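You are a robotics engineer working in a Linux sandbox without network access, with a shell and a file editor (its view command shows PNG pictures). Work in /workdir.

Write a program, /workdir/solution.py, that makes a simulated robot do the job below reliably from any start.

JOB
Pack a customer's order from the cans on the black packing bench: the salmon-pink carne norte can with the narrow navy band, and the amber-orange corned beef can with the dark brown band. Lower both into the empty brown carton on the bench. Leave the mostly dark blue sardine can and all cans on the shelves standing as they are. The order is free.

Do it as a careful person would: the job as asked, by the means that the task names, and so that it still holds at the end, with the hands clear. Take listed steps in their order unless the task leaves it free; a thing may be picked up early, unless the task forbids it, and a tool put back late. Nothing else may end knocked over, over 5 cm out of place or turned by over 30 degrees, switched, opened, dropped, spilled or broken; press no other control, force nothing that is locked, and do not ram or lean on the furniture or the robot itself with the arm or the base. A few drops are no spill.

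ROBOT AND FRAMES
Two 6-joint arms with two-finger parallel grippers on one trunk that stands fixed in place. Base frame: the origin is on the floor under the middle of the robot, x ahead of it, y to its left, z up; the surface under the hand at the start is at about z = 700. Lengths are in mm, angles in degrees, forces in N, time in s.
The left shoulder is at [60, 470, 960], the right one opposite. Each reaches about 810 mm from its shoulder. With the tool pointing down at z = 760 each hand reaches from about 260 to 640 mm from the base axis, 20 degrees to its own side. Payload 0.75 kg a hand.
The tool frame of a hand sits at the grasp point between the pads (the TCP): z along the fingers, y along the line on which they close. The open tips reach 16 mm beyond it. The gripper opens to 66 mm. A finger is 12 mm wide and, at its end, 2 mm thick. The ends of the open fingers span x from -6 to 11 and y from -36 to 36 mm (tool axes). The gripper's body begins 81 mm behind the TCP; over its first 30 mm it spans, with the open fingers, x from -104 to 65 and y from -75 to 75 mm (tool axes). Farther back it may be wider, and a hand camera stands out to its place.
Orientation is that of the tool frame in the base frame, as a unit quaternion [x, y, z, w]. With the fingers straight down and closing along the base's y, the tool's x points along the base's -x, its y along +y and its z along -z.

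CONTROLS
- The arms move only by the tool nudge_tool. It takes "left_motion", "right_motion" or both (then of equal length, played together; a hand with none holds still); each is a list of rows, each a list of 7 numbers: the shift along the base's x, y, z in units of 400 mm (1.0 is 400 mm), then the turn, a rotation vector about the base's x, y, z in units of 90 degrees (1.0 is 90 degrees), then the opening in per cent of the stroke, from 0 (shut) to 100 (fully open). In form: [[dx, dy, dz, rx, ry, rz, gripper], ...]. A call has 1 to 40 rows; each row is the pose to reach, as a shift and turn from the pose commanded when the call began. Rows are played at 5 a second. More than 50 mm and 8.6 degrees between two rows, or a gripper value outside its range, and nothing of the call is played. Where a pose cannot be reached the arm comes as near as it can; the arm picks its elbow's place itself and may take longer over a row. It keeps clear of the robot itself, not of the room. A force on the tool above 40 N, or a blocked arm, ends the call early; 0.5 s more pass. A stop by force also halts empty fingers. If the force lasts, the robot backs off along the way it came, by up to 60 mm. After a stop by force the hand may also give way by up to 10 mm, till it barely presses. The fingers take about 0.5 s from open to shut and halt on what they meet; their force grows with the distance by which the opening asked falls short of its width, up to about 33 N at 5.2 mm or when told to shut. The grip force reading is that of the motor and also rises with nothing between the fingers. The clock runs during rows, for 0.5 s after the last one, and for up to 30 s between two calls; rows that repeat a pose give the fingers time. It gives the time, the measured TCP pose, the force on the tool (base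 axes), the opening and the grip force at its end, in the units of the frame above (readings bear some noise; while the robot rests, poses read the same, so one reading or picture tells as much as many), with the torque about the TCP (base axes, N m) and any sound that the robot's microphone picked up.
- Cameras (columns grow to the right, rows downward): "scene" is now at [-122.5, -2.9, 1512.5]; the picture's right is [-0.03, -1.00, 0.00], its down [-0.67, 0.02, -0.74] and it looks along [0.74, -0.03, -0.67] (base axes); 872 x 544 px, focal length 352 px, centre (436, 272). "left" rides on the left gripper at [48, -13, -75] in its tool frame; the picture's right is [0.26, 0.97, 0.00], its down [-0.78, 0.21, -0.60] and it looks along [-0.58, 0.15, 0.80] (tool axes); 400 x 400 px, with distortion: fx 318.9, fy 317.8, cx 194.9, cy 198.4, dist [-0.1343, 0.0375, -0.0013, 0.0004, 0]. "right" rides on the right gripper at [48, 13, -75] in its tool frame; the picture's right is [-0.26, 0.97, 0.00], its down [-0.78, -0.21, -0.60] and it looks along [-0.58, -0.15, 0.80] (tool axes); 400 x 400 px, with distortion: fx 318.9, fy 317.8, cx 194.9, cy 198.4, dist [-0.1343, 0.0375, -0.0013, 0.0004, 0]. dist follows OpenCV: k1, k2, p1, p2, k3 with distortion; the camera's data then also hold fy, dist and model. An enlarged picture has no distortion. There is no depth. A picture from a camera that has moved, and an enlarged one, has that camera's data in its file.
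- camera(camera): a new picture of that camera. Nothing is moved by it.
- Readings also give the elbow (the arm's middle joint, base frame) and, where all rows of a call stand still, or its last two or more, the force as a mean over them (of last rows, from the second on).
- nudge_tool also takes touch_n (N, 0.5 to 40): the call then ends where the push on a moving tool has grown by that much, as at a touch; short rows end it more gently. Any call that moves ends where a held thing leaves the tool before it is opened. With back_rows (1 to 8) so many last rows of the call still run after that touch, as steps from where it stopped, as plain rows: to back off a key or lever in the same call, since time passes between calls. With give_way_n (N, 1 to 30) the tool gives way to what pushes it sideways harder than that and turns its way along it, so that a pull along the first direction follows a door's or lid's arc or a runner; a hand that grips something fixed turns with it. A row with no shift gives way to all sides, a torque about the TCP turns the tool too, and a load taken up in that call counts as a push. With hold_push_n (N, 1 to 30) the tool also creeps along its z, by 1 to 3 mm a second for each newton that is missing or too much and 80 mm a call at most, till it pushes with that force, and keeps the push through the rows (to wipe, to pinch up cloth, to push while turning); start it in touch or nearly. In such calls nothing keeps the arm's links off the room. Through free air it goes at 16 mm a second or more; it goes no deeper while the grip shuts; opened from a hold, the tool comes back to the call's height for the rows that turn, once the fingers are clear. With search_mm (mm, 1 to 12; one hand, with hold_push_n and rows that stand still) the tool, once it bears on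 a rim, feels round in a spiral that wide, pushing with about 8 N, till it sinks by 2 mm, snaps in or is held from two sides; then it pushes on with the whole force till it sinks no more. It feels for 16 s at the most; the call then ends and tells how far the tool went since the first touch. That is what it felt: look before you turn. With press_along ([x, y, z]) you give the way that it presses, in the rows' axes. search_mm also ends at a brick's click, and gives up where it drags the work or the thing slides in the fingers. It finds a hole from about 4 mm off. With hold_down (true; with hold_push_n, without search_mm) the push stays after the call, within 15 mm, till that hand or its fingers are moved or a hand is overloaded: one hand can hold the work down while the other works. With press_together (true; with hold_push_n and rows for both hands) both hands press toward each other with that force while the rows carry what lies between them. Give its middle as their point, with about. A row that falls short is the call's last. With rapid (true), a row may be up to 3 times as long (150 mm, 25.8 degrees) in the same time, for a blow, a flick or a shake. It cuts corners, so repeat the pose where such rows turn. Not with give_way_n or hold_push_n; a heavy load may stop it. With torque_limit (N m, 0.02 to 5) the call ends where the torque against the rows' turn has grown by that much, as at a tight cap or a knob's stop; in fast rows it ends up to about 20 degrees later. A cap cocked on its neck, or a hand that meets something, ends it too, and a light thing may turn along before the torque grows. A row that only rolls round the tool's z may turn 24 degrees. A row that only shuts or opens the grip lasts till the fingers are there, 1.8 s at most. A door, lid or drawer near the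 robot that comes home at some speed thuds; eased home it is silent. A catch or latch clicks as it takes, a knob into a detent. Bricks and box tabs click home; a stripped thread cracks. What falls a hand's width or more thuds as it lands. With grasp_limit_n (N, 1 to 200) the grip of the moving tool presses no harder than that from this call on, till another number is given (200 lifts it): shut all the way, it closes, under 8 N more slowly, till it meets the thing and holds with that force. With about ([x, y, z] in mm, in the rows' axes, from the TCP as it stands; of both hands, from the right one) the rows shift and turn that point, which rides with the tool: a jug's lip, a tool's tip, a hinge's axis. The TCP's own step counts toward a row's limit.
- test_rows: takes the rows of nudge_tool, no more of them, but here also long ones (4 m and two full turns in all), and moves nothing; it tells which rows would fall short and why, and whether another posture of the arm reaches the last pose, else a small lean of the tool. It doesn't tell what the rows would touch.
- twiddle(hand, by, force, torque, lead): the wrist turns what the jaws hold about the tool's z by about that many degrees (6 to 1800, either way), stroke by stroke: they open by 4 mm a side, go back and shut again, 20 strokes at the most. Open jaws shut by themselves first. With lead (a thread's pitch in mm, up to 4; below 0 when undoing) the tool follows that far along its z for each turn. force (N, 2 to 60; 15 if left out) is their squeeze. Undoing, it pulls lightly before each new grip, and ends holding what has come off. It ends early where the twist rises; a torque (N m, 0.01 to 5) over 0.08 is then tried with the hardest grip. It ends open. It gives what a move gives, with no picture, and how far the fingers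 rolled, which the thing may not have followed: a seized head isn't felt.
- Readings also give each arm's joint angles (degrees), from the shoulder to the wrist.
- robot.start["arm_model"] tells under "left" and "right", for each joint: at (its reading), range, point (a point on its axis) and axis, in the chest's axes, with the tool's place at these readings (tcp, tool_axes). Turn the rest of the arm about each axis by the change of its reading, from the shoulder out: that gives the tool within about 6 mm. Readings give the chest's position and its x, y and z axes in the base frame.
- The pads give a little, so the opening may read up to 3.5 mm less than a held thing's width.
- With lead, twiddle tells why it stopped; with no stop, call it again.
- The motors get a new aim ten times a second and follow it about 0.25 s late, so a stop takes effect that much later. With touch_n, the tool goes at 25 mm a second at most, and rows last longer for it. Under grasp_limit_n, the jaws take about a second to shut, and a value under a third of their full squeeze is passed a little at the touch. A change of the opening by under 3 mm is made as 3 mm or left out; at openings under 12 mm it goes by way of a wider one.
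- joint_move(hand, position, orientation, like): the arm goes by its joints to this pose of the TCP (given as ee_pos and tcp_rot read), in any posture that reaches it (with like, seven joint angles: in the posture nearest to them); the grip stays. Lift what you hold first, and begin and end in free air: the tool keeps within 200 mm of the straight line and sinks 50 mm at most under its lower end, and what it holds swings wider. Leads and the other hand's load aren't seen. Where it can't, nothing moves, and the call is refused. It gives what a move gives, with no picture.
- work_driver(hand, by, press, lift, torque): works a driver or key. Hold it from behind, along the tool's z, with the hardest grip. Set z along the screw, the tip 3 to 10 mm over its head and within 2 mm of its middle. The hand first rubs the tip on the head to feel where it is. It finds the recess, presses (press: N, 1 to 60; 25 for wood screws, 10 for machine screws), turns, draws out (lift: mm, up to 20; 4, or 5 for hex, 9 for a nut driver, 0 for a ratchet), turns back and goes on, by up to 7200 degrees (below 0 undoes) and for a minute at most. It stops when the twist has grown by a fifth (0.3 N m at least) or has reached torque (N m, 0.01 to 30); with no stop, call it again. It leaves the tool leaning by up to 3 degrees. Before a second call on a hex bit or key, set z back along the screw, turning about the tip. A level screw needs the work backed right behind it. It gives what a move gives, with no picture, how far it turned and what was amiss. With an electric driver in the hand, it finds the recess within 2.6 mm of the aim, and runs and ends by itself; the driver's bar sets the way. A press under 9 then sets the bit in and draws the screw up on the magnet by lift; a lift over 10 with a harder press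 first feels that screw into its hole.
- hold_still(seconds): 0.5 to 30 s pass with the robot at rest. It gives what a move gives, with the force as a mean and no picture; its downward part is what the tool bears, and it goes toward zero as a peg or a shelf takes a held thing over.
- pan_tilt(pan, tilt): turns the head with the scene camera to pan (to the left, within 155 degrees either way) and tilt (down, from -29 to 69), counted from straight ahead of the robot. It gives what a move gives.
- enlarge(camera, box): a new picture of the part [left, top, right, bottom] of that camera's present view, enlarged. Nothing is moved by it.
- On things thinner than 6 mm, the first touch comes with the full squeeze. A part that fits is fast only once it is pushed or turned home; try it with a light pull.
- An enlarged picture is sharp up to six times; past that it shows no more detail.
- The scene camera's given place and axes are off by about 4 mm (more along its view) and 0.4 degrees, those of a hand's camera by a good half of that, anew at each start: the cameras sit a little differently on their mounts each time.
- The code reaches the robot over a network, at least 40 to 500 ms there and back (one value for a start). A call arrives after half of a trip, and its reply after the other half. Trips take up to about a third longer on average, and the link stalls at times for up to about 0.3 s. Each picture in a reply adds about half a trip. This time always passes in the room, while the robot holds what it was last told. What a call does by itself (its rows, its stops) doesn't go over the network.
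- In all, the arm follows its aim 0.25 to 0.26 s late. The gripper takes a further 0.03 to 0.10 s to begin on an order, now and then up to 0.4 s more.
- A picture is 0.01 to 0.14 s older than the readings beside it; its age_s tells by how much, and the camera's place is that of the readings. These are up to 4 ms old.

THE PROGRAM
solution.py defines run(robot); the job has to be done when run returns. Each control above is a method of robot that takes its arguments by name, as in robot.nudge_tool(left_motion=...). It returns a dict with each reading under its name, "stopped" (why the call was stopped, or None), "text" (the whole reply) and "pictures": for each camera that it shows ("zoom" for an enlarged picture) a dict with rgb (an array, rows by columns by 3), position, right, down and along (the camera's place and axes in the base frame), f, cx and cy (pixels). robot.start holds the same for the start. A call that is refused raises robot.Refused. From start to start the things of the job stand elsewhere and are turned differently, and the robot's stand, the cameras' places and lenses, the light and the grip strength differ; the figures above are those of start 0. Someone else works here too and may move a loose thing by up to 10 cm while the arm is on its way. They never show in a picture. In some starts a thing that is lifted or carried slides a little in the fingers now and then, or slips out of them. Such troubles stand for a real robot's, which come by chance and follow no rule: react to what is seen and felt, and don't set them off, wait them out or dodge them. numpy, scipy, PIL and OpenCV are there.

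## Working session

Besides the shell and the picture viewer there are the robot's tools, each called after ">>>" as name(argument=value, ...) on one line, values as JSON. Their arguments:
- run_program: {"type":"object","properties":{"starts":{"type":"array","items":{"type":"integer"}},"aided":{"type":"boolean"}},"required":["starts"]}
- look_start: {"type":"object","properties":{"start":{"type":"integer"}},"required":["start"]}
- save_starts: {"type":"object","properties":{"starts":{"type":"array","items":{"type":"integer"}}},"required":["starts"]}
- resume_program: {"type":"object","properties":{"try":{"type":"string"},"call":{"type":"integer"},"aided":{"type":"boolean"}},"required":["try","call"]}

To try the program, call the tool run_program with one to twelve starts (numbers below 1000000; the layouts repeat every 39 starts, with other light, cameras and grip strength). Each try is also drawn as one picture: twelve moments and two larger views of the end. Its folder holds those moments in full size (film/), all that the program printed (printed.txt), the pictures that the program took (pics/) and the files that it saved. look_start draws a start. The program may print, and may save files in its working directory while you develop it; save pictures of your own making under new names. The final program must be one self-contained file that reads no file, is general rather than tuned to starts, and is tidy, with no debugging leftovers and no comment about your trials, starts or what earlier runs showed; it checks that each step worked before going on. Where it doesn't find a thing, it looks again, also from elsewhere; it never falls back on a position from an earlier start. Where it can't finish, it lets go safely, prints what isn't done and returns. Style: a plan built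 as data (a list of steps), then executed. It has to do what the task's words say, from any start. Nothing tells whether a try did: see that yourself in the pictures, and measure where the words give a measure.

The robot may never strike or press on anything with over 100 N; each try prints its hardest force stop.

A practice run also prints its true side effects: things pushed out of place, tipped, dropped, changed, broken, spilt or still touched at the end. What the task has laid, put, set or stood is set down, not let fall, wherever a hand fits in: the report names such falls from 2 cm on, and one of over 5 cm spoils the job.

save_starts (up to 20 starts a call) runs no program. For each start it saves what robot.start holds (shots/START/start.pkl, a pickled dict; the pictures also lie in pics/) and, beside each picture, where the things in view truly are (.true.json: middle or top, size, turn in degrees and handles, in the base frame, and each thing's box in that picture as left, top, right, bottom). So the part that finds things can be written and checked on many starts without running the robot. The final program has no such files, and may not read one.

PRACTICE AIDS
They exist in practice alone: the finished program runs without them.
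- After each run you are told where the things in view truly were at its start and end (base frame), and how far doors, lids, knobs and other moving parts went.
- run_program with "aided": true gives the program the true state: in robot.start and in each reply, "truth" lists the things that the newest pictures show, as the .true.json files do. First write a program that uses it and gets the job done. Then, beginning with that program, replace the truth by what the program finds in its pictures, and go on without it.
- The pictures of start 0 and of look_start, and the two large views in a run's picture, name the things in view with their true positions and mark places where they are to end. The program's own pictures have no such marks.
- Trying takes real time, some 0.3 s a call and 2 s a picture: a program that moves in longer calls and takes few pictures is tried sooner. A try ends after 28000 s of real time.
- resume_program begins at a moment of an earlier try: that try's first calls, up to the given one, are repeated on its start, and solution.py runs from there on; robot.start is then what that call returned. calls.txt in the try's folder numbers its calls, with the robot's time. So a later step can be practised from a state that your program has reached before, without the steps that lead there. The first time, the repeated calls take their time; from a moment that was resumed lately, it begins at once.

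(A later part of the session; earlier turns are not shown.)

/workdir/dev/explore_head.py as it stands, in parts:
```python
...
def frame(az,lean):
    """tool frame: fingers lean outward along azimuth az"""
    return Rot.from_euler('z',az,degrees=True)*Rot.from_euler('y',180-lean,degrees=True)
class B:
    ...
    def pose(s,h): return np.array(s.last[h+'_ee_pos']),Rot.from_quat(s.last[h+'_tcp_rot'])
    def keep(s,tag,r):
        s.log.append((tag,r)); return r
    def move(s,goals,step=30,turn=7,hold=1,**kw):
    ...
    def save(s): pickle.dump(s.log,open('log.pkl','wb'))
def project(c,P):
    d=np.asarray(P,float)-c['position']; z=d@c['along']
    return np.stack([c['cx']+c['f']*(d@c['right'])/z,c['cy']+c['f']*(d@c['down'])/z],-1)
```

```bash
cd /workdir/runs/003_start0; ls . pics; cut -c1-420 printed.txt | head -120
```

```text
.:
calls.txt
film
film.png
log.pkl
pics
printed.txt
solution.py

pics:
000_left.json
000_left.png
000_right.json
000_right.png
000_scene.json
000_scene.png
004_scene.json
004_scene.png
005_zoom.json
005_zoom.png
006_zoom.json
006_zoom.png
007_zoom.json
007_zoom.png
010_zoom.json
010_zoom.png
012_zoom.json
012_zoom.png
015_zoom.json
015_zoom.png
020_left.json
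020_left.png
023_left.json
023_left.png
027_left.json
027_left.png
031_left.json
031_left.png
032_zoom.json
032_zoom.png
038_right.json
038_right.png
041_right.json
041_right.png
045_right.json
045_right.png
048_right.json
048_right.png
049_zoom.json
049_zoom.png
{'carne norte can': {'name': 'carne norte can', 'centre': [550.0, 268.0, 744.0], 'size': [53.0, 53.0, 88.0], 'yaw': 37.0, 'tilt': 0, 'foot_top_z': [700.0, 788.0]}, 'can carton_top': {'name': 'can carton', 'top': [436.0, -26.0, 704.0], 'size': [317.0, 132.0], 'yaw': -90.0}, 'corned beef can': {'name': 'corned beef can', 'centre': [510.0, -379.0, 744.0], 'size': [53.0, 53.0, 88.0], 'yaw': -7.0, 'tilt': 0, 'foot_top_z':
left t 4.5 goal [ 300  600 1080] err [-3.2 -2.8  5.1] [-1.  -0.3  0.1] F [-10.4, -6.6, -8.3] w 66.0 0.1 J [-29.0, -16.8, 0.0, 102.9, 1.1, 94.1, -3.8] None []
right t 4.5 goal [ 300 -620 1080] err [-1.7  1.2  0.7] [ 0.8 -0.3  0.2] F [-9.3, 7.0, -7.0] w 66.0 0.2 J [-32.5, -14.6, 0.0, 101.7, 0.8, 93.1, -7.6] None []
clock: 4.5
left_ee_pos: [296.8, 597.2, 1085.1]
left_tcp_rot: [-0.217, 0.976, -0.009, 0.001]
left_ft_force: [-10.4, -6.6, -8.3]
left_moment: [-0.21, 0.4, 0.06]
left_gripper_width: 66.0
left_gripper_force: 0.1
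left_joint angles: [-29.0, -16.8, 0.0, 102.9, 1.1, 94.1, -3.8]
left_elbow: [33.9, 456.0, 1264.0]
right_ee_pos: [298.3, -618.8, 1080.7]
right_tcp_rot: [0.215, 0.976, 0.007, 0.001]
right_ft_force: [-9.3, 7.0, -7.0]
right_moment: [0.13, 0.29, -0.02]
right_gripper_width: 66.0
right_gripper_force: 0.2
right_joint angles: [-32.5, -14.6, 0.0, 101.7, 0.8, 93.1, -7.6]
right_elbow: [44.8, -460.1, 1265.1]
left joints allow a turn about the tool's z of: [170.0, -180.0]
right joints allow a turn about the tool's z of: [180.0, -160.0]
chest position: [0.0, -0.0, 960.0]
chest axes: [[1.0, 0.0, 0.0], [0.0, 1.0, 0.0], [0.0, 0.0, 1.0]]
head pan, tilt: [-1.9, 42.0]
clock: 6.0
left_ee_pos: [297.0, 597.6, 1085.5]
left_tcp_rot: [-0.218, 0.976, -0.009, 0.002]
left_ft_force: [-9.4, -5.4, -6.6]
left_moment: [-0.16, 0.36, 0.05]
left_gripper_width: 66.0
left_gripper_force: 0.1
left_joint angles: [-29.0, -16.8, 0.0, 102.8, 1.1, 94.1, -3.8]
left_elbow: [33.9, 456.0, 1264.0]
right_ee_pos: [298.6, -619.0, 1081.0]
right_tcp_rot: [0.215, 0.976, 0.007, 0.002]
right_ft_force: [-8.1, 7.9, -5.6]
right_moment: [0.11, 0.28, -0.04]
right_gripper_width: 66.0
right_gripper_force: 0.1
right_joint angles: [-32.5, -14.5, 0.0, 101.6, 0.8, 93.1, -7.6]
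right_elbow: [44.8, -460.1, 1265.1]
chest position: [0.0, -0.0, 960.0]
chest axes: [[1.0, 0.0, 0.0], [0.0, 1.0, 0.0], [0.0, 0.0, 1.0]]
head pan, tilt: [0.1, 47.9]
6.05 times; it has an f, cx and cy of its own
{'position': array([-1.273e+02,  1.000e-01,  1.504e+03]), 'right': array([ 0.001, -1.   ,  0.   ]), 'down': array([-0.742 , -0.0008, -0.6704]), 'along': array([ 6.704e-01,  7.000e-04, -7.420e-01]), 'f': 2124.9, 'cx': 998.1, 'cy': 259.9, 'age_s': 0.033, 'rgb': (544, 872, 3)}
6.05 times; it has an f, cx and cy of its own
{'position': array([-1.273e+02,  1.000e-01,  1.504e+03]), 'right': array([ 0.001, -1.   ,  0.   ]), 'down': array([-0.742 , -0.0008, -0.6704]), 'along': array([ 6.704e-01,  7.000e-04, -7.420e-01]), 'f': 2124.9, 'cx': -374.0, 'cy': 193.4, 'age_s': 0.02, 'rgb': (544, 872, 3)}
left t 12.3 goal [ 330  120 1080] err [ 2.9  5.  -2.5] [ 0.5 -0.3  0.1] F [-13.4, 17.4, -12.2] w 66.0 0.0 J [51.9, 17.0, 0.0, 63.9, -0.5, 99.4, 51.9] None []
left t 16.6 goal [ 330  120 1080] err [-0.7  0.5  0.7] [ 0.4  1.1 -0. ] F [-2.3, 3.7, 0.6] w 66.0 0.1 J [52.1, 18.1, 0.0, 61.6, 0.6, 101.3, -37.8] None []
left t 19.0 goal [ 330  120 1080] err [  2.1  -3.3 -10.5] [ 0.9  0.9 -0.1] F [14.4, -13.8, 7.6] w 66.0 0.1 J [44.7, 5.3, 0.0, 85.0, 18.2, 73.7, -48.0] None []
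left t 23.4 goal [ 300  450 1080] err [ 0.5  1.2 10.9] [ 1.5 -0.7 -0.8] F [11.1, -3.5, 3.8] w 66.0 0.1 J [5.8, -22.4, 0.0, 106.5, -1.6, 95.3, 4.8] None []
left t 26.4 goal [502. 288. 981.] err [-4.4  6.5 -1.5] [0.1 0.6 0.5] F [-16.1, 6.8, -2.3] w 66.0 0.2 J [21.8, 13.7, 0.0, 88.6, 0.1, 63.3, -0.2] None []
left t 27.7 goal [502. 288. 981.] err [-0.7 -1.4 -1.3] [-0.3 -0.2 -0.1] F [-16.5, 8.2, -3.8] w 66.0 0.0 J [22.5, 14.4, 0.0, 87.8, 0.3, 62.6, 0.0] None []
[{'name': 'carne norte can', 'centre': [550.0, 268.0, 744.0], 'size': [53.0, 53.0, 88.0], 'yaw': 37.0, 'tilt': 0, 'foot_top_z': [700.0, 788.0]}, {'name': 'can carton', 'top': [436.0, -26.0, 704.0], 'size': [317.0, 132.0], 'yaw': -90.0}, {'name': 'corned beef can', 'centre': [510.0, -379.0, 744.0], 'size': [53.0, 53.0, 88.0], 'yaw': -7.0, 'tilt': 0, 'foot_top_z': [700.0, 788.0]}, {'name': 'can carton left flap', 'cent
left t 29.8 goal [521. 280. 904.] err [ 3.2 -3.2  6.1] [-0.2 -0.9 -0.1] F [4.6, 0.1, 6.9] w 66.0 0.0 J [22.6, 22.6, 0.0, 89.4, -0.1, 52.2, 0.2] None []
left t 31.1 goal [521. 280. 904.] err [-0.1 -1.  -0.2] [-0.1 -0.2 -0.2] F [3.2, -2.5, 6.2] w 66.0 0.2 J [22.5, 22.7, 0.0, 90.2, 0.0, 51.9, -0.1] None []
[{'name': 'carne norte can', 'centre': [550.0, 268.0, 744.0], 'size': [53.0, 53.0, 88.0], 'yaw': 37.0, 'tilt': 0, 'foot_top_z': [700.0, 788.0]}, {'name': 'can carton', 'top': [436.0, -26.0, 704.0], 'size': [317.0, 132.0], 'yaw': -90.0}, {'name': 'corned beef can', 'centre': [510.0, -379.0, 744.0], 'size': [53.0, 53.0, 88.0], 'yaw': -7.0, 'tilt': 0, 'foot_top_z': [700.0, 788.0]}, {'name': 'can carton left flap', 'cent
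left t 33.0 goal [536. 274. 846.] err [-3.3 -0.2 -3.7] [ 0.1  0.3 -0.1] F [-5.1, 0.7, 5.1] w 66.0 0.0 J [22.6, 30.4, 0.0, 90.2, 0.0, 44.8, -0.1] None []
left t 34.3 goal [536. 274. 846.] err [-2.4  1.6 -4. ] [ 0.1  0.3 -0. ] F [-12.0, 5.0, -0.7] w 66.0 0.0 J [22.3, 30.5, 0.0, 90.2, 0.0, 44.8, -0.1] None []
[{'name': 'carne norte can', 'centre': [550.0, 268.0, 744.0], 'size': [53.0, 53.0, 88.0], 'yaw': 37.0, 'tilt': 0, 'foot_top_z': [700.0, 788.0]}, {'name': 'can carton', 'top': [436.0, -26.0, 704.0], 'size': [317.0, 132.0], 'yaw': -90.0}, {'name': 'corned beef can', 'centre': [510.0, -379.0, 744.0], 'size': [53.0, 53.0, 88.0], 'yaw': -7.0, 'tilt': 0, 'foot_top_z': [700.0, 788.0]}, {'name': 'snack carton front flap', 'c
left t 36.0 goal [542. 271. 822.] err [-0.8  1.1  2.3] [0.2 0.3 0.2] F [-14.7, 6.7, 3.7] w 66.0 0.0 J [22.3, 33.6, 0.0, 88.5, 0.0, 43.4, 0.1] None []
left t 37.3 goal [542. 271. 822.] err [1.1 0.  1.4] [ 0.1 -0.1  0.2] F [-9.2, 3.9, 4.9] w 66.0 0.0 J [22.4, 33.8, 0.0, 88.4, -0.2, 42.8, 0.3] None []
[{'name': 'carne norte can', 'centre': [550.0, 268.0, 744.0], 'size': [53.0, 53.0, 88.0], 'yaw': 37.0, 'tilt': 0, 'foot_top_z': [700.0, 788.0]}, {'name': 'can carton', 'top': [436.0, -26.0, 704.0], 'size': [317.0, 132.0], 'yaw': -90.0}, {'name': 'corned beef can', 'centre': [510.0, -379.0, 744.0], 'size': [53.0, 53.0, 88.0], 'yaw': -7.0, 'tilt': 0, 'foot_top_z': [700.0, 788.0]}, {'name': 'snack carton front flap', 'c
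{'position': array([476.9, 284.6, 883.5]), 'right': array([ 0.1355,  0.9887, -0.0646]), 'down': array([ 0.6261, -0.0349,  0.779 ]), 'along': array([ 0.768 , -0.1459, -0.6237]), 'f': 618.1, 'cx': 189.6, 'cy': 196.2, 'age_s': 0.017, 'rgb': (400, 400, 3)}
{'stopped': None, 'text': 'left hand would fall short: row 1 (row 1: joint 2 at its end (1 is at the shoulder); short by 62.0 mm and 0.0 degrees; no clear posture reaches the last pose from here)', 'left hand would fall short': 'row 1 (row 1: joint 2 at its end (1 is at the shoulder); short by 62.0 mm and 0.0 degrees; no clear posture reaches the last pose from here)', 'truth': [{'name': 'carne norte can', 'centre': 
left t 41.3 goal [ 450.  268. 1038.] err [  5.5  -0.8 -16.2] [ 0.7  1.4 -0.2] F [0.4, 0.4, -10.1] w 66.0 0.1 J [27.7, 7.9, 0.0, 88.3, -1.3, 70.5, 5.4] None []
right t 44.4 goal [ 459. -389.  981.] err [-6.6 -1.4 -1.5] [-0.   0.8 -0.4] F [-12.6, -3.6, -3.0] w 66.0 0.1 J [11.4, 0.9, 0.0, 105.7, -0.1, 59.2, 0.4] None []
right t 45.6 goal [ 459. -389.  981.] err [ 1.8  0.4 -1.2] [ 0.  -0.2 -0.1] F [-14.2, -3.6, -4.0] w 66.0 0.1 J [11.4, 1.9, 0.0, 104.6, 0.0, 58.4, 0.0] None []
[{'name': 'carne norte can', 'centre': [550.0, 268.0, 744.0], 'size': [53.0, 53.0, 88.0], 'yaw': 37.0, 'tilt': 0, 'foot_top_z': [700.0, 788.0]}, {'name': 'corned beef can', 'centre': [510.0, -379.0, 744.0], 'size': [53.0, 53.0, 88.0], 'yaw': -7.0, 'tilt': 0, 'foot_top_z': [700.0, 788.0]}, {'name': 'can carton left flap', 'centre': [411.0, 162.0, 833.0], 'handles': [[410.0, 172.0, 811.0]], 'moves': 'turns', 'axis': [-
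right t 47.8 goal [ 480. -385.  904.] err [4.6 1.7 4.4] [ 0.  -0.7  0.4] F [2.6, 0.7, 7.0] w 66.0 0.1 J [11.6, 10.9, 0.0, 107.6, -0.1, 45.9, -0.2] None []
right t 49.0 goal [ 480. -385.  904.] err [ 0.1  0.4 -0.3] [-0.1 -0.   0.5] F [3.5, 2.2, 3.6] w 66.0 0.2 J [11.5, 10.9, 0.0, 108.4, 0.0, 45.8, -0.4] None []
[{'name': 'carne norte can', 'centre': [550.0, 268.0, 744.0], 'size': [53.0, 53.0, 88.0], 'yaw': 37.0, 'tilt': 0, 'foot_top_z': [700.0, 788.0]}, {'name': 'corned beef can', 'centre': [510.0, -379.0, 744.0], 'size': [53.0, 53.0, 88.0], 'yaw': -7.0, 'tilt': 0, 'foot_top_z': [700.0, 788.0]}, {'name': 'can carton right flap', 'centre': [440.0, -217.0, 838.0], 'handles': [[440.0, -234.0, 819.0]], 'moves': 'turns', 'axis':
right t 51.0 goal [ 495. -382.  846.] err [-2.5 -0.4  1.1] [ 0.1  0.2 -0.2] F [-0.1, -0.3, 5.7] w 66.0 0.1 J [11.4, 18.9, 0.0, 109.0, 0.2, 37.4, 0.0] None []
right t 52.3 goal [ 495. -382.  846.] err [-2.9 -1.1 -2.3] [-0.   0.6 -0.4] F [-9.6, -2.7, 3.2] w 66.0 0.1 J [11.4, 19.3, 0.0, 109.0, -0.1, 37.3, 0.4] None []
[{'name': 'carne norte can', 'centre': [550.0, 268.0, 744.0], 'size': [53.0, 53.0, 88.0], 'yaw': 37.0, 'tilt': 0, 'foot_top_z': [700.0, 788.0]}, {'name': 'corned beef can', 'centre': [510.0, -379.0, 744.0], 'size': [53.0, 53.0, 88.0], 'yaw': -7.0, 'tilt': 0, 'foot_top_z': [700.0, 788.0]}, {'name': 'can carton right flap', 'centre': [440.0, -217.0, 838.0], 'handles': [[440.0, -234.0, 819.0]], 'moves': 'turns', 'axis':
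right t 54.1 goal [ 501. -381.  822.] err [-1.7 -1.2 -0.1] [-0.2  0.2 -0.2] F [-14.4, -3.2, 4.6] w 66.0 0.0 J [11.4, 23.0, 0.0, 108.3, -0.4, 34.1, 0.4] None []
right t 55.4 goal [ 501. -381.  822.] err [ 0.2 -0.1 -0.7] [-0.  -0.1  0.1] F [-14.0, -1.9, 2.4] w 66.0 0.2 J [11.4, 23.2, 0.0, 108.1, 0.1, 33.6, -0.3] None []
[{'name': 'carne norte can', 'centre': [550.0, 268.0, 744.0], 'size': [53.0, 53.0, 88.0], 'yaw': 37.0, 'tilt': 0, 'foot_top_z': [700.0, 788.0]}, {'name': 'corned beef can', 'centre': [510.0, -379.0, 744.0], 'size': [53.0, 53.0, 88.0], 'yaw': -7.0, 'tilt': 0, 'foot_top_z': [700.0, 788.0]}, {'name': 'can carton right flap', 'centre': [440.0, -217.0, 838.0], 'handles': [[440.0, -234.0, 819.0]], 'moves': 'turns', 'axis':
{'position': array([ 434.2, -382.1,  881.1]), 'right': array([0.0476, 0.9966, 0.0677]), 'down': array([ 0.6212, -0.0826,  0.7793]), 'along': array([ 0.7823,  0.0049, -0.6229]), 'f': 618.1, 'cx': 189.6, 'cy': 196.2, 'age_s': 0.034, 'rgb': (400, 400, 3)}
{'stopped': None, 'text': 'every row is in reach', 'every row is in reach': '', 'truth': [{'name': 'carne norte can', 'centre': [550.0, 268.0, 744.0], 'size': [53.0, 53.0, 88.0], 'yaw': 37.0, 'tilt': 0, 'foot_top_z': [700.0, 788.0]}, {'name': 'corned beef can', 'centre': [510.0, -379.0, 744.0], 'size': [53.0, 53.0, 88.0], 'yaw': -7.0, 'tilt': 0, 'foot_top_z': [700.0, 788.0]}, {'name': 'can carton right flap', 'centre
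right t 59.4 goal [ 410. -379. 1038.] err [  7.1  -1.6 -11.6] [-0.3  1.2  0.2] F [1.5, -0.3, -9.3] w 66.0 0.0 J [14.4, -6.7, 0.0, 105.3, -0.8, 67.8, 2.9] None []
```

View /workdir/runs/003_start0/film.png

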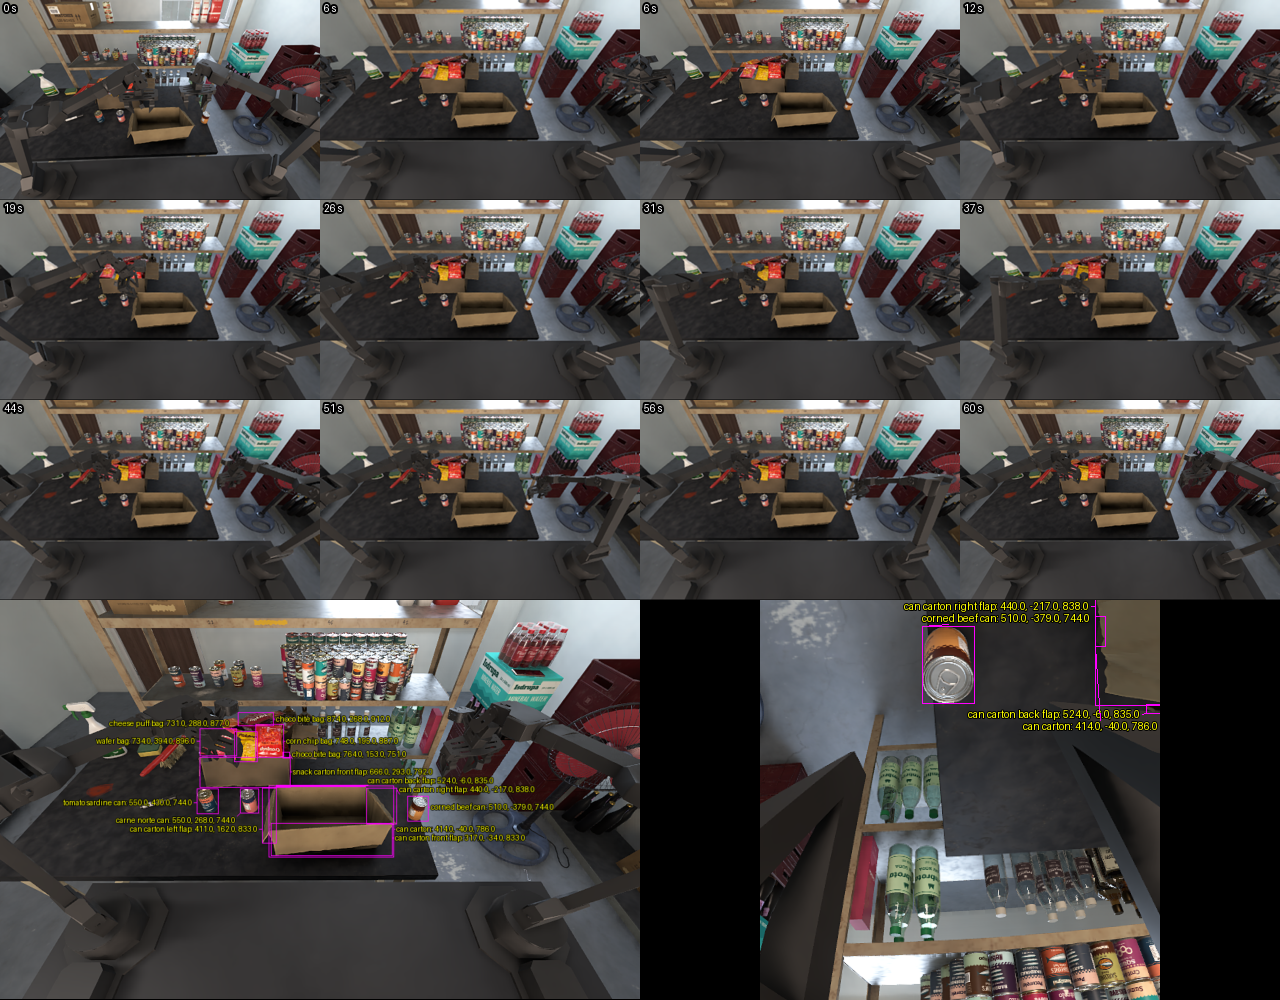

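```bash
cd /workdir; cat > mont.py <<'E'
import sys
from PIL import Image
out,cols,scale=sys.argv[1],int(sys.argv[2]),float(sys.argv[3])
ims=[Image.open(f).convert('RGB') for f in sys.argv[4:]]
ims=[i.resize((int(i.width*scale),int(i.height*scale)),Image.LANCZOS) for i in ims]
w=max(i.width for i in ims);h=max(i.height for i in ims)
W=Image.new('RGB',(w*cols,h*((len(ims)+cols-1)//cols)))
for k,i in enumerate(ims): W.paste(i,(w*(k%cols),h*(k//cols)))
W.save(out)
E
cd runs/003_start0/pics; python3 /workdir/mont.py /workdir/pics/a.png 2 1 005_zoom.png 006_zoom.png 007_zoom.png 004_scene.png;  python3 /workdir/mont.py /workdir/pics/b.png 2 1 010_zoom.png 012_zoom.png 015_zoom.png; python3 /workdir/mont.py /workdir/pics/c.png 5 0.9 02*_left.png 031_left.png 032_zoom.png 038_right.png 04*_right.png 049_zoom.png
```

```text
(no output)
```

View /workdir/pics/a.png

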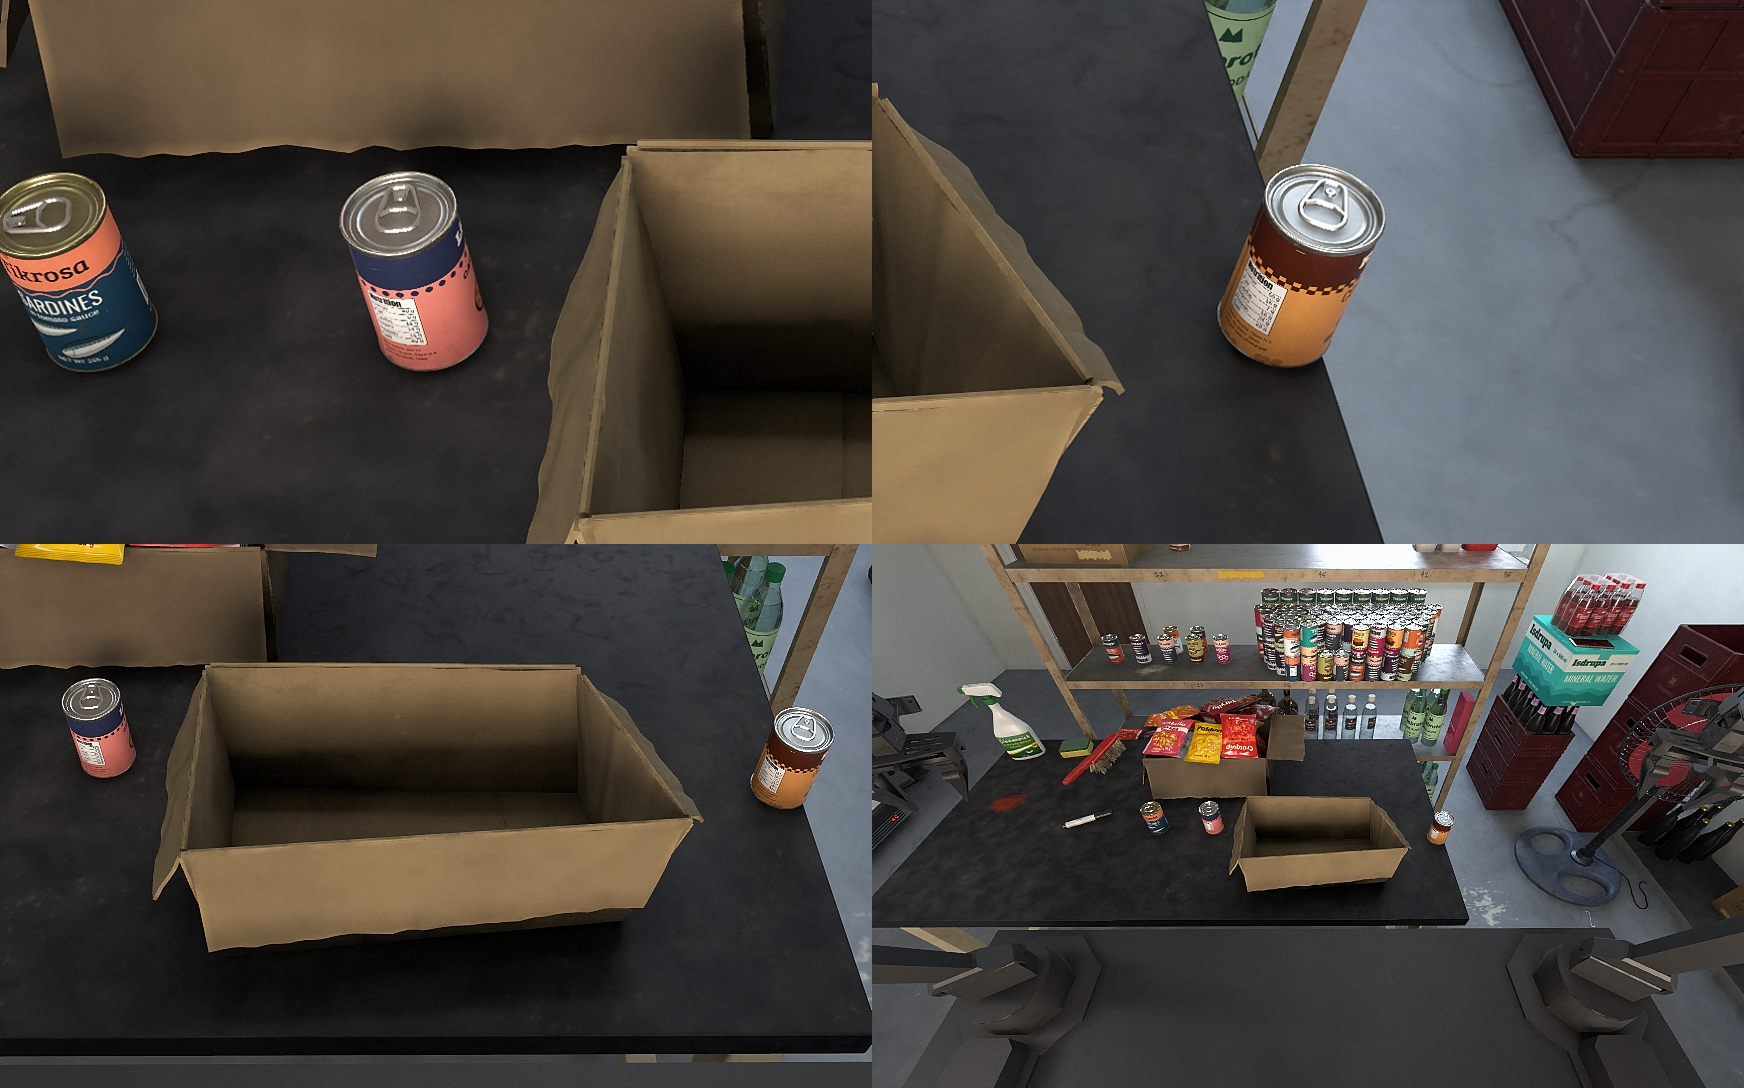

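View /workdir/pics/b.png

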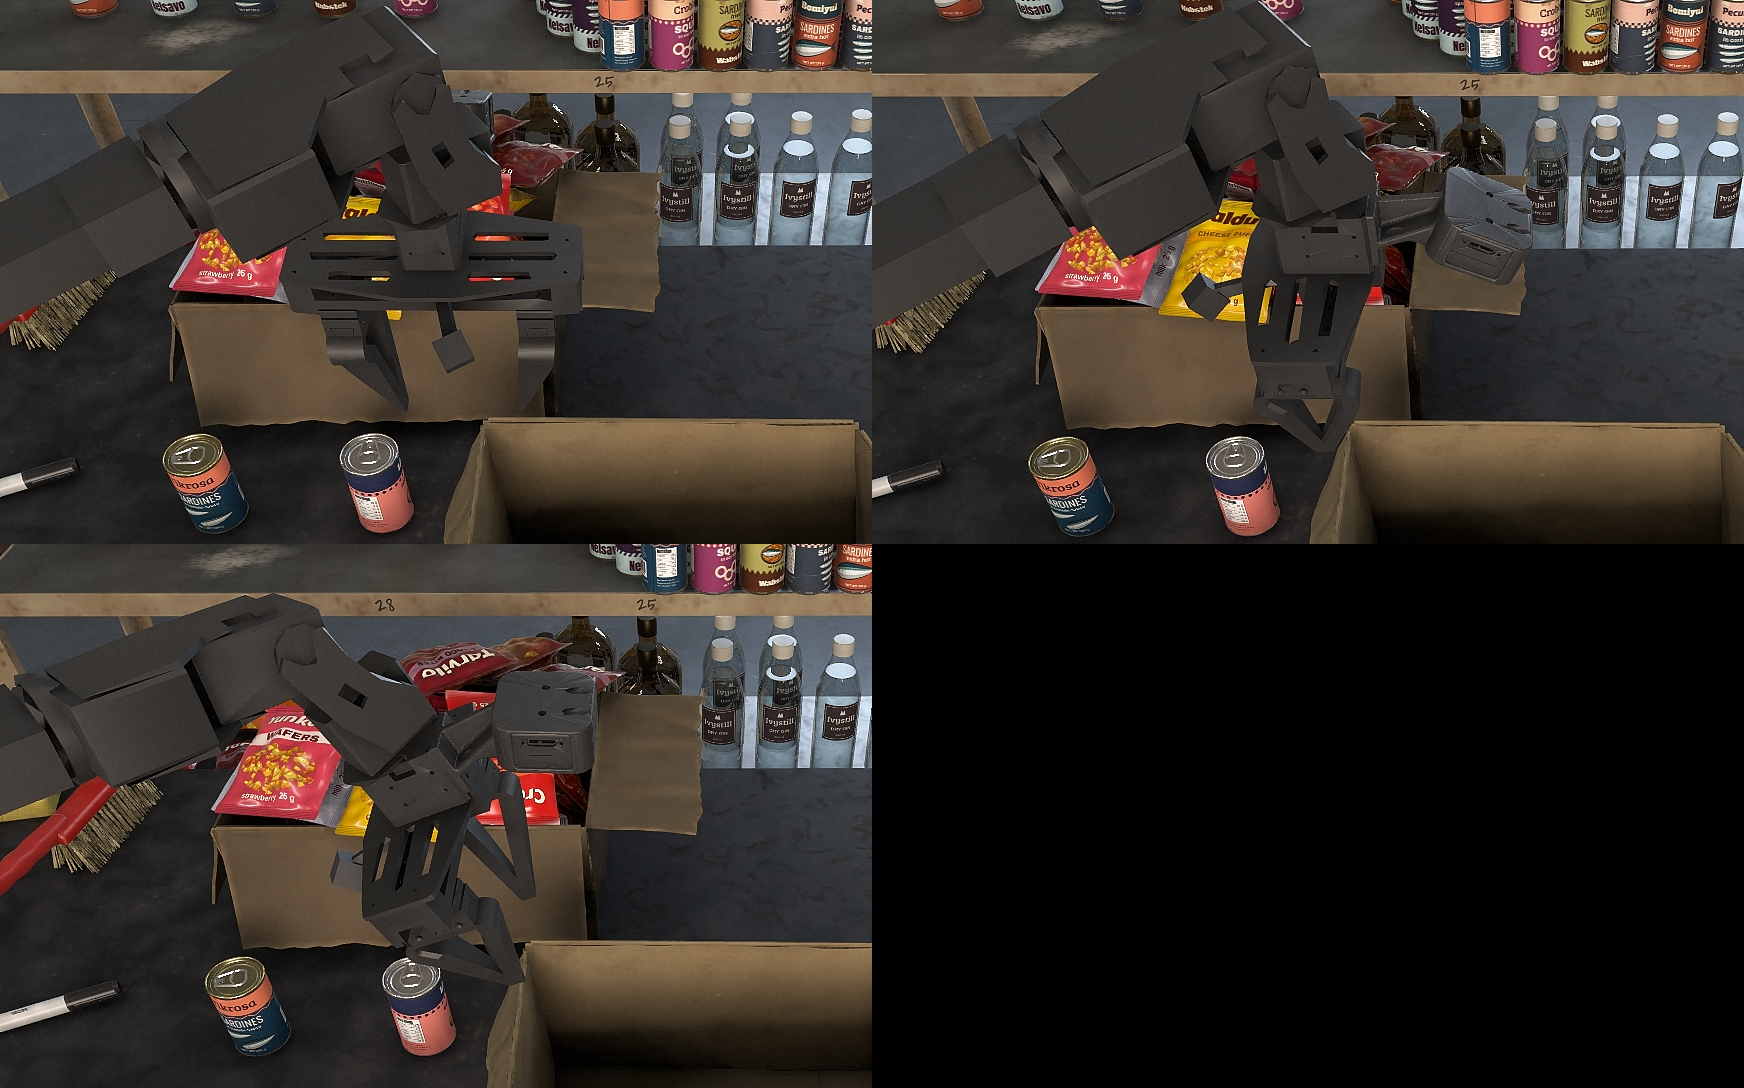

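View /workdir/pics/c.png

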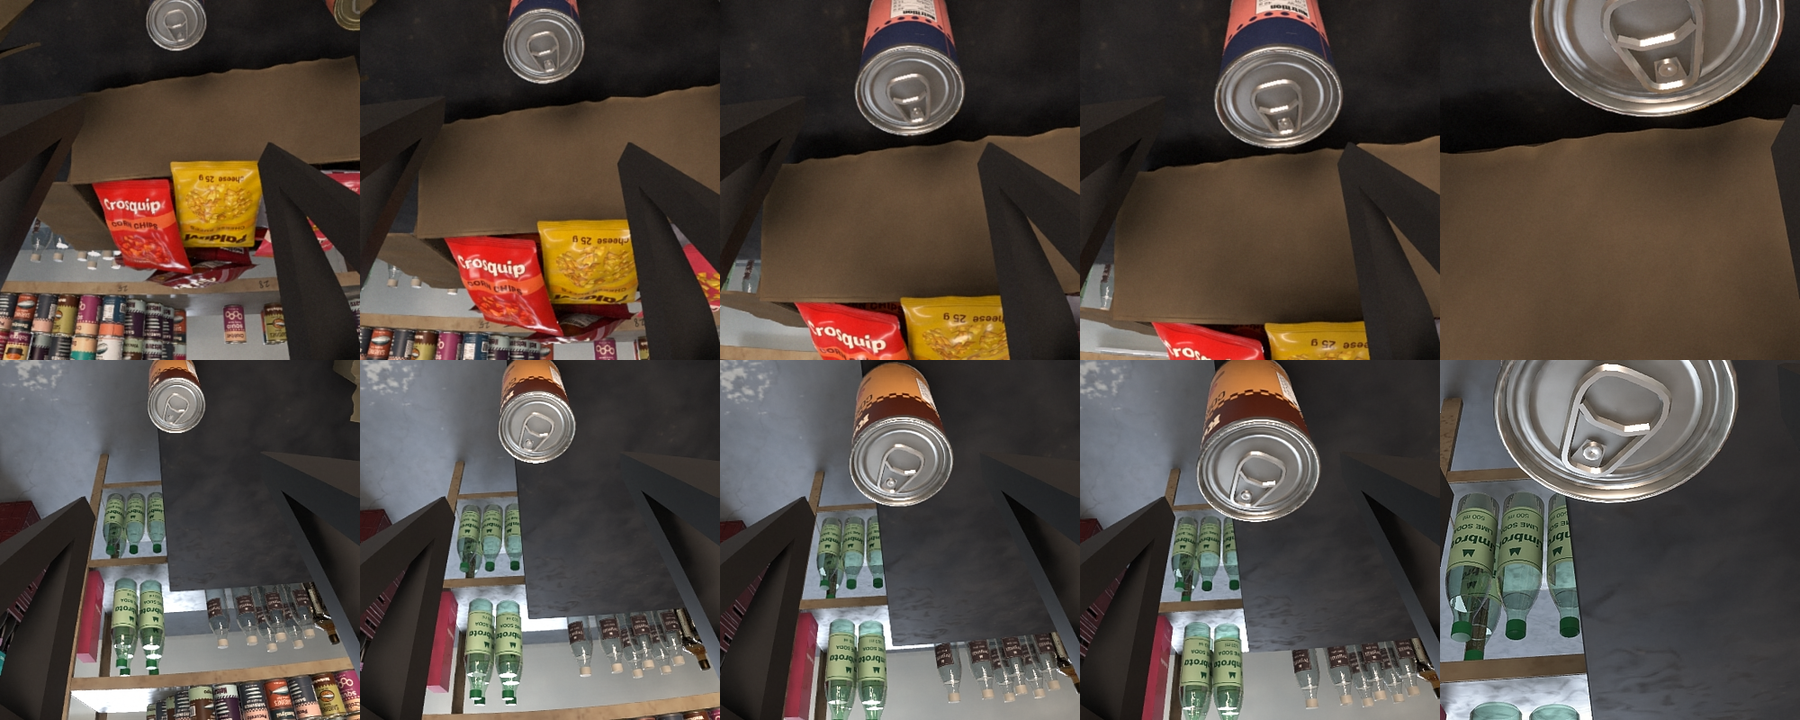

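```bash
cd /workdir; cat dev/explore_head.py > solution.py; cat >> solution.py <<'E'
def run(robot):
    b=B(robot)
    r=b.move({'left':([300,600,1080],frame(25,0)),'right':([300,-620,1080],frame(-25,0))})
    r=b.keep('pt',robot.pan_tilt(pan=0,tilt=48))
    sc=b.keep('scene',robot.camera(camera='scene'))['pictures']['scene']
    for p,az,lean in [([430,60,1050],-45,-15),([450,100,1050],-90,-10),([380,0,1060],0,-20)]:
        b.move({'left':(p,frame(az,lean))}); b.move({'left':(p,frame(az,lean))})
        b.keep('carton',robot.camera(camera='left'))
    b.move({'left':([300,600,1080],frame(25,0))})
    for p,az,lean in [([430,-100,1050],45,-15),([430,-130,1050],90,-10)]:
        b.move({'right':(p,frame(az,lean))}); b.move({'right':(p,frame(az,lean))})
        b.keep('carton',robot.camera(camera='right'))
    b.move({'right':([300,-620,1080],frame(-25,0))})
    r=b.keep('pt',robot.pan_tilt(pan=-50,tilt=35))
    sc=b.keep('scene',robot.camera(camera='scene'))['pictures']['scene']
    P=np.array([380,-640,1050.])
    v=P+[0,0,60]-sc['position']; v/=np.linalg.norm(v)
    z=np.array([0,0,-1.]); z-=v*(z@v); z/=np.linalg.norm(z)
    for roll in [0,90,45,180]:
        x=-v; R=Rot.from_matrix(np.stack([x,np.cross(z,x),z],1))*Rot.from_euler('z',-roll,degrees=True)
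        try:
            b.last=robot.joint_move(hand='right',position=list(P),orientation=list(R.as_quat()))
        except robot.Refused as e:
            print('refused',e); continue
        b.move({'right':(P,R)})
        p,R=b.pose('right'); u,w=project(sc,p+R.apply([0,0,-90]))
        r=b.keep('grip',robot.enlarge(camera='scene',box=[int(u-104),int(w-65),int(u+104),int(w+65)]))
        b.log.append(('pose',b.last))
    b.save()
E
```

```text
(no output)
```

>>> run_program(starts=[0], aided=true)

```text
start 0: the program ran to its end; ended at 56 s after 34 calls; force stops 2, the hardest at 40 N; side effects: none; picture: runs/004_start0/film.png
truly, at the start (base frame, mm): carne norte can middle [550.0, 268.0, 744.0], turned 37.0 degrees; can carton top [436.0, -26.0, 704.0], turned -90.0 degrees; corned beef can middle [510.0, -379.0, 744.0], turned -7.0 degrees; can carton front flap middle [317.0, -34.0, 833.0], turned to 252.0 degrees (shut 0.0, open 130.0); can carton right flap middle [440.0, -217.0, 838.0], turned to 232.0 degrees (shut 0.0, open 130.0); can carton left flap middle [411.0, 162.0, 833.0], turned to 245.0 degrees (shut 0.0, open 130.0); can carton back flap middle [524.0, -6.0, 835.0], turned to 245.0 degrees (shut 0.0, open 130.0); can carton middle [414.0, -40.0, 786.0], turned -90.0 degrees
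truly, at the end (base frame, mm): carne norte can middle [550.0, 268.0, 744.0], turned 37.0 degrees; corned beef can middle [510.0, -379.0, 744.0], turned -7.0 degrees
truly, parts that move: can carton front flap turns from 0 (shut) to 130 (open) degrees: 252 at the start, 252 to 252 on the way, 252 at the end; can carton right flap turns from 0 (shut) to 130 (open) degrees: 232 at the start, 232 to 232 on the way, 232 at the end; can carton left flap turns from 0 (shut) to 130 (open) degrees: 245 at the start, 245 to 245 on the way, 245 at the end; can carton back flap turns from 0 (shut) to 130 (open) degrees: 245 at the start, 245 to 245 on the way, 245 at the end; snack carton front flap turns from 0 (shut) to 130 (open) degrees: 250 at the start, 250 to 250 on the way, 250 at the end
 err [-35.2  34.9   1.1] [ 2.3  0.5 51.2] F [5.3, -3.3, 7.3] w 66.0 0.1 J [43.2, 44.9, 0.0, 22.5, 0.4, 125.0, 4.6] None []
left t 14.5 goal [ 450  100 1050] err [-34.5  34.3  -0.6] [ 2.6  0.2 48.1] F [-15.3, 13.9, -6.5] w 66.0 0.1 J [43.5, 45.5, 0.0, 21.6, -0.5, 125.3, 1.4] None []
left t 16.1 goal [ 380    0 1060] err [ 35.5 132.1 -10.5] [ -2.5  -7.7 -41.5] F [-4.4, 5.5, -0.4] w 66.0 0.0 J [43.5, 46.0, 0.0, 20.7, 0.0, 125.5, 2.1] None []
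left t 17.2 goal [ 380    0 1060] err [ 35.  130.  -11.2] [ -2.3  -7.8 -41. ] F [-12.9, 14.0, -5.5] w 66.0 0.2 J [43.7, 46.9, 0.0, 19.1, 0.2, 126.2, 2.8] None []
left t 22.2 goal [ 300  600 1080] err [-4.1 -0.8  1.2] [-0.3  0.8 -0.2] F [-6.6, -4.7, -8.9] w 66.0 0.1 J [-28.7, -16.4, 0.0, 103.3, 0.0, 94.0, -3.9] None []
right t 26.9 goal [ 430 -100 1050] err [ -3.6 -43.8  -5.7] [ 1.5 -2.7 -6.4] F [-3.3, -3.1, -6.8] w 66.0 0.0 J [41.7, 44.0, 0.0, 25.4, 0.0, 122.6, 3.1] stopped in row 18 (right hand): the force on the tool passed its limit at 40 N (the readings are from after the stop); the commanded pose is now the measured one []
right t 28.2 goal [ 430 -100 1050] err [  4.3 -35.5  -1. ] [ 4.1 -5.3 -6.3] F [9.1, 8.7, 1.6] w 66.0 0.0 J [41.8, 45.5, 0.0, 21.1, -0.1, 121.8, 3.1] stopped in row 2 (right hand): the force on the tool passed its limit at 40 N (the readings are from after the stop); the commanded pose is now the measured one []
right t 31.3 goal [ 430 -130 1050] err [ 1.2 -1.1 -6.5] [-0.1  2.3 -0.3] F [23.9, 23.5, 9.1] w 66.0 0.1 J [44.6, 44.3, 0.0, 24.8, -6.5, 119.5, -48.1] None []
right t 32.6 goal [ 430 -130 1050] err [ 0.4 -0.2 -0.3] [0.  0.2 0.1] F [24.8, 24.2, 10.6] w 66.0 0.1 J [45.3, 42.3, 0.0, 27.2, -7.9, 117.5, -48.1] None []
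right t 37.5 goal [ 300 -620 1080] err [-6.3  1.  20.1] [-2.6  0.5  0.3] F [-9.2, 6.9, -8.2] w 66.0 0.0 J [-30.8, -15.8, 0.0, 99.1, -2.4, 95.7, -6.4] None []
right t 42.9 goal [ 380. -640. 1050.] err [ 0.5 -1.5  0.2] [0.  0.1 0.1] F [-16.4, 11.7, -7.9] w 66.0 0.0 J [-32.0, 18.9, 0.0, 70.7, 7.9, 117.4, 17.1] None []
right t 47.0 goal [ 380. -640. 1050.] err [ 0.5  0.  -3.1] [0.3 0.5 0.1] F [7.2, -5.4, 5.0] w 66.0 0.1 J [-31.8, 19.0, 0.0, 71.3, 7.9, 117.0, -72.9] None []
right t 50.3 goal [ 380. -640. 1050.] err [ 0.3  0.4 -3.6] [ 0.2  0.7 -0.2] F [-3.2, 1.9, -1.0] w 66.0 0.2 J [-31.8, 19.0, 0.0, 71.5, 7.9, 117.1, -27.4] None []
right t 54.9 goal [ 380. -640. 1050.] err [ 0.7 -0.4 -4.1] [0.2 0.4 0. ] F [-1.9, 0.9, -1.0] w 66.0 0.1 J [-31.8, 19.0, 0.0, 71.5, 7.9, 116.9, -162.9] None []
```

```bash
cd /workdir/runs/004_start0/pics; ls *.png; python3 /workdir/mont.py /workdir/pics/a.png 3 1.4 0[0-9][1-9]_left.png 0[1-9]0_left.png 0[0-9][1-9]_right.png 0[1-9]0_right.png 2>/dev/null || python3 /workdir/mont.py /workdir/pics/a.png 3 1.4 $(ls *left.png *right.png | grep -v 000_); python3 /workdir/mont.py /workdir/pics/b.png 2 1 *zoom.png; cut -c1-330 ../printed.txt | head -8
```

```text
000_left.png
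000_right.png
000_scene.png
004_scene.png
008_left.png
011_left.png
015_left.png
021_right.png
024_right.png
028_scene.png
031_zoom.png
035_zoom.png
038_zoom.png
042_zoom.png
left t 4.5 goal [ 300  600 1080] err [-2.9 -2.4  5.3] [-1.1 -0.2 -0.2] F [-10.3, -6.6, -8.1] w 66.0 0.1 J [-29.0, -16.6, 0.0, 102.6, 1.1, 94.4, -4.2] None []
right t 4.5 goal [ 300 -620 1080] err [-1.5  1.   1.2] [ 0.8 -0.3  0. ] F [-9.3, 6.9, -7.6] w 66.0 0.2 J [-32.6, -14.5, 0.0, 101.5, 0.8, 93.3, -7.5] None []
left t 10.7 goal [ 430   60 1050] err [-15.8  78.    2.1] [-0.4 -2.4  9.9] F [-17.7, 16.6, -9.2] w 66.0 0.0 J [42.9, 44.7, 0.0, 22.6, 0.7, 125.6, 8.3] None []
left t 11.7 goal [ 430   60 1050] err [-16.   77.1   4.1] [-0.8 -2.7  9.8] F [5.2, -3.8, 8.0] w 66.0 0.1 J [43.0, 44.6, 0.0, 22.4, 0.7, 125.5, 8.3] None []
left t 13.4 goal [ 450  100 1050] err [-35.2  34.9   1.1] [ 2.3  0.5 51.2] F [5.3, -3.3, 7.3] w 66.0 0.1 J [43.2, 44.9, 0.0, 22.5, 0.4, 125.0, 4.6] None []
left t 14.5 goal [ 450  100 1050] err [-34.5  34.3  -0.6] [ 2.6  0.2 48.1] F [-15.3, 13.9, -6.5] w 66.0 0.1 J [43.5, 45.5, 0.0, 21.6, -0.5, 125.3, 1.4] None []
left t 16.1 goal [ 380    0 1060] err [ 35.5 132.1 -10.5] [ -2.5  -7.7 -41.5] F [-4.4, 5.5, -0.4] w 66.0 0.0 J [43.5, 46.0, 0.0, 20.7, 0.0, 125.5, 2.1] None []
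left t 17.2 goal [ 380    0 1060] err [ 35.  130.  -11.2] [ -2.3  -7.8 -41. ] F [-12.9, 14.0, -5.5] w 66.0 0.2 J [43.7, 46.9, 0.0, 19.1, 0.2, 126.2, 2.8] None []
```

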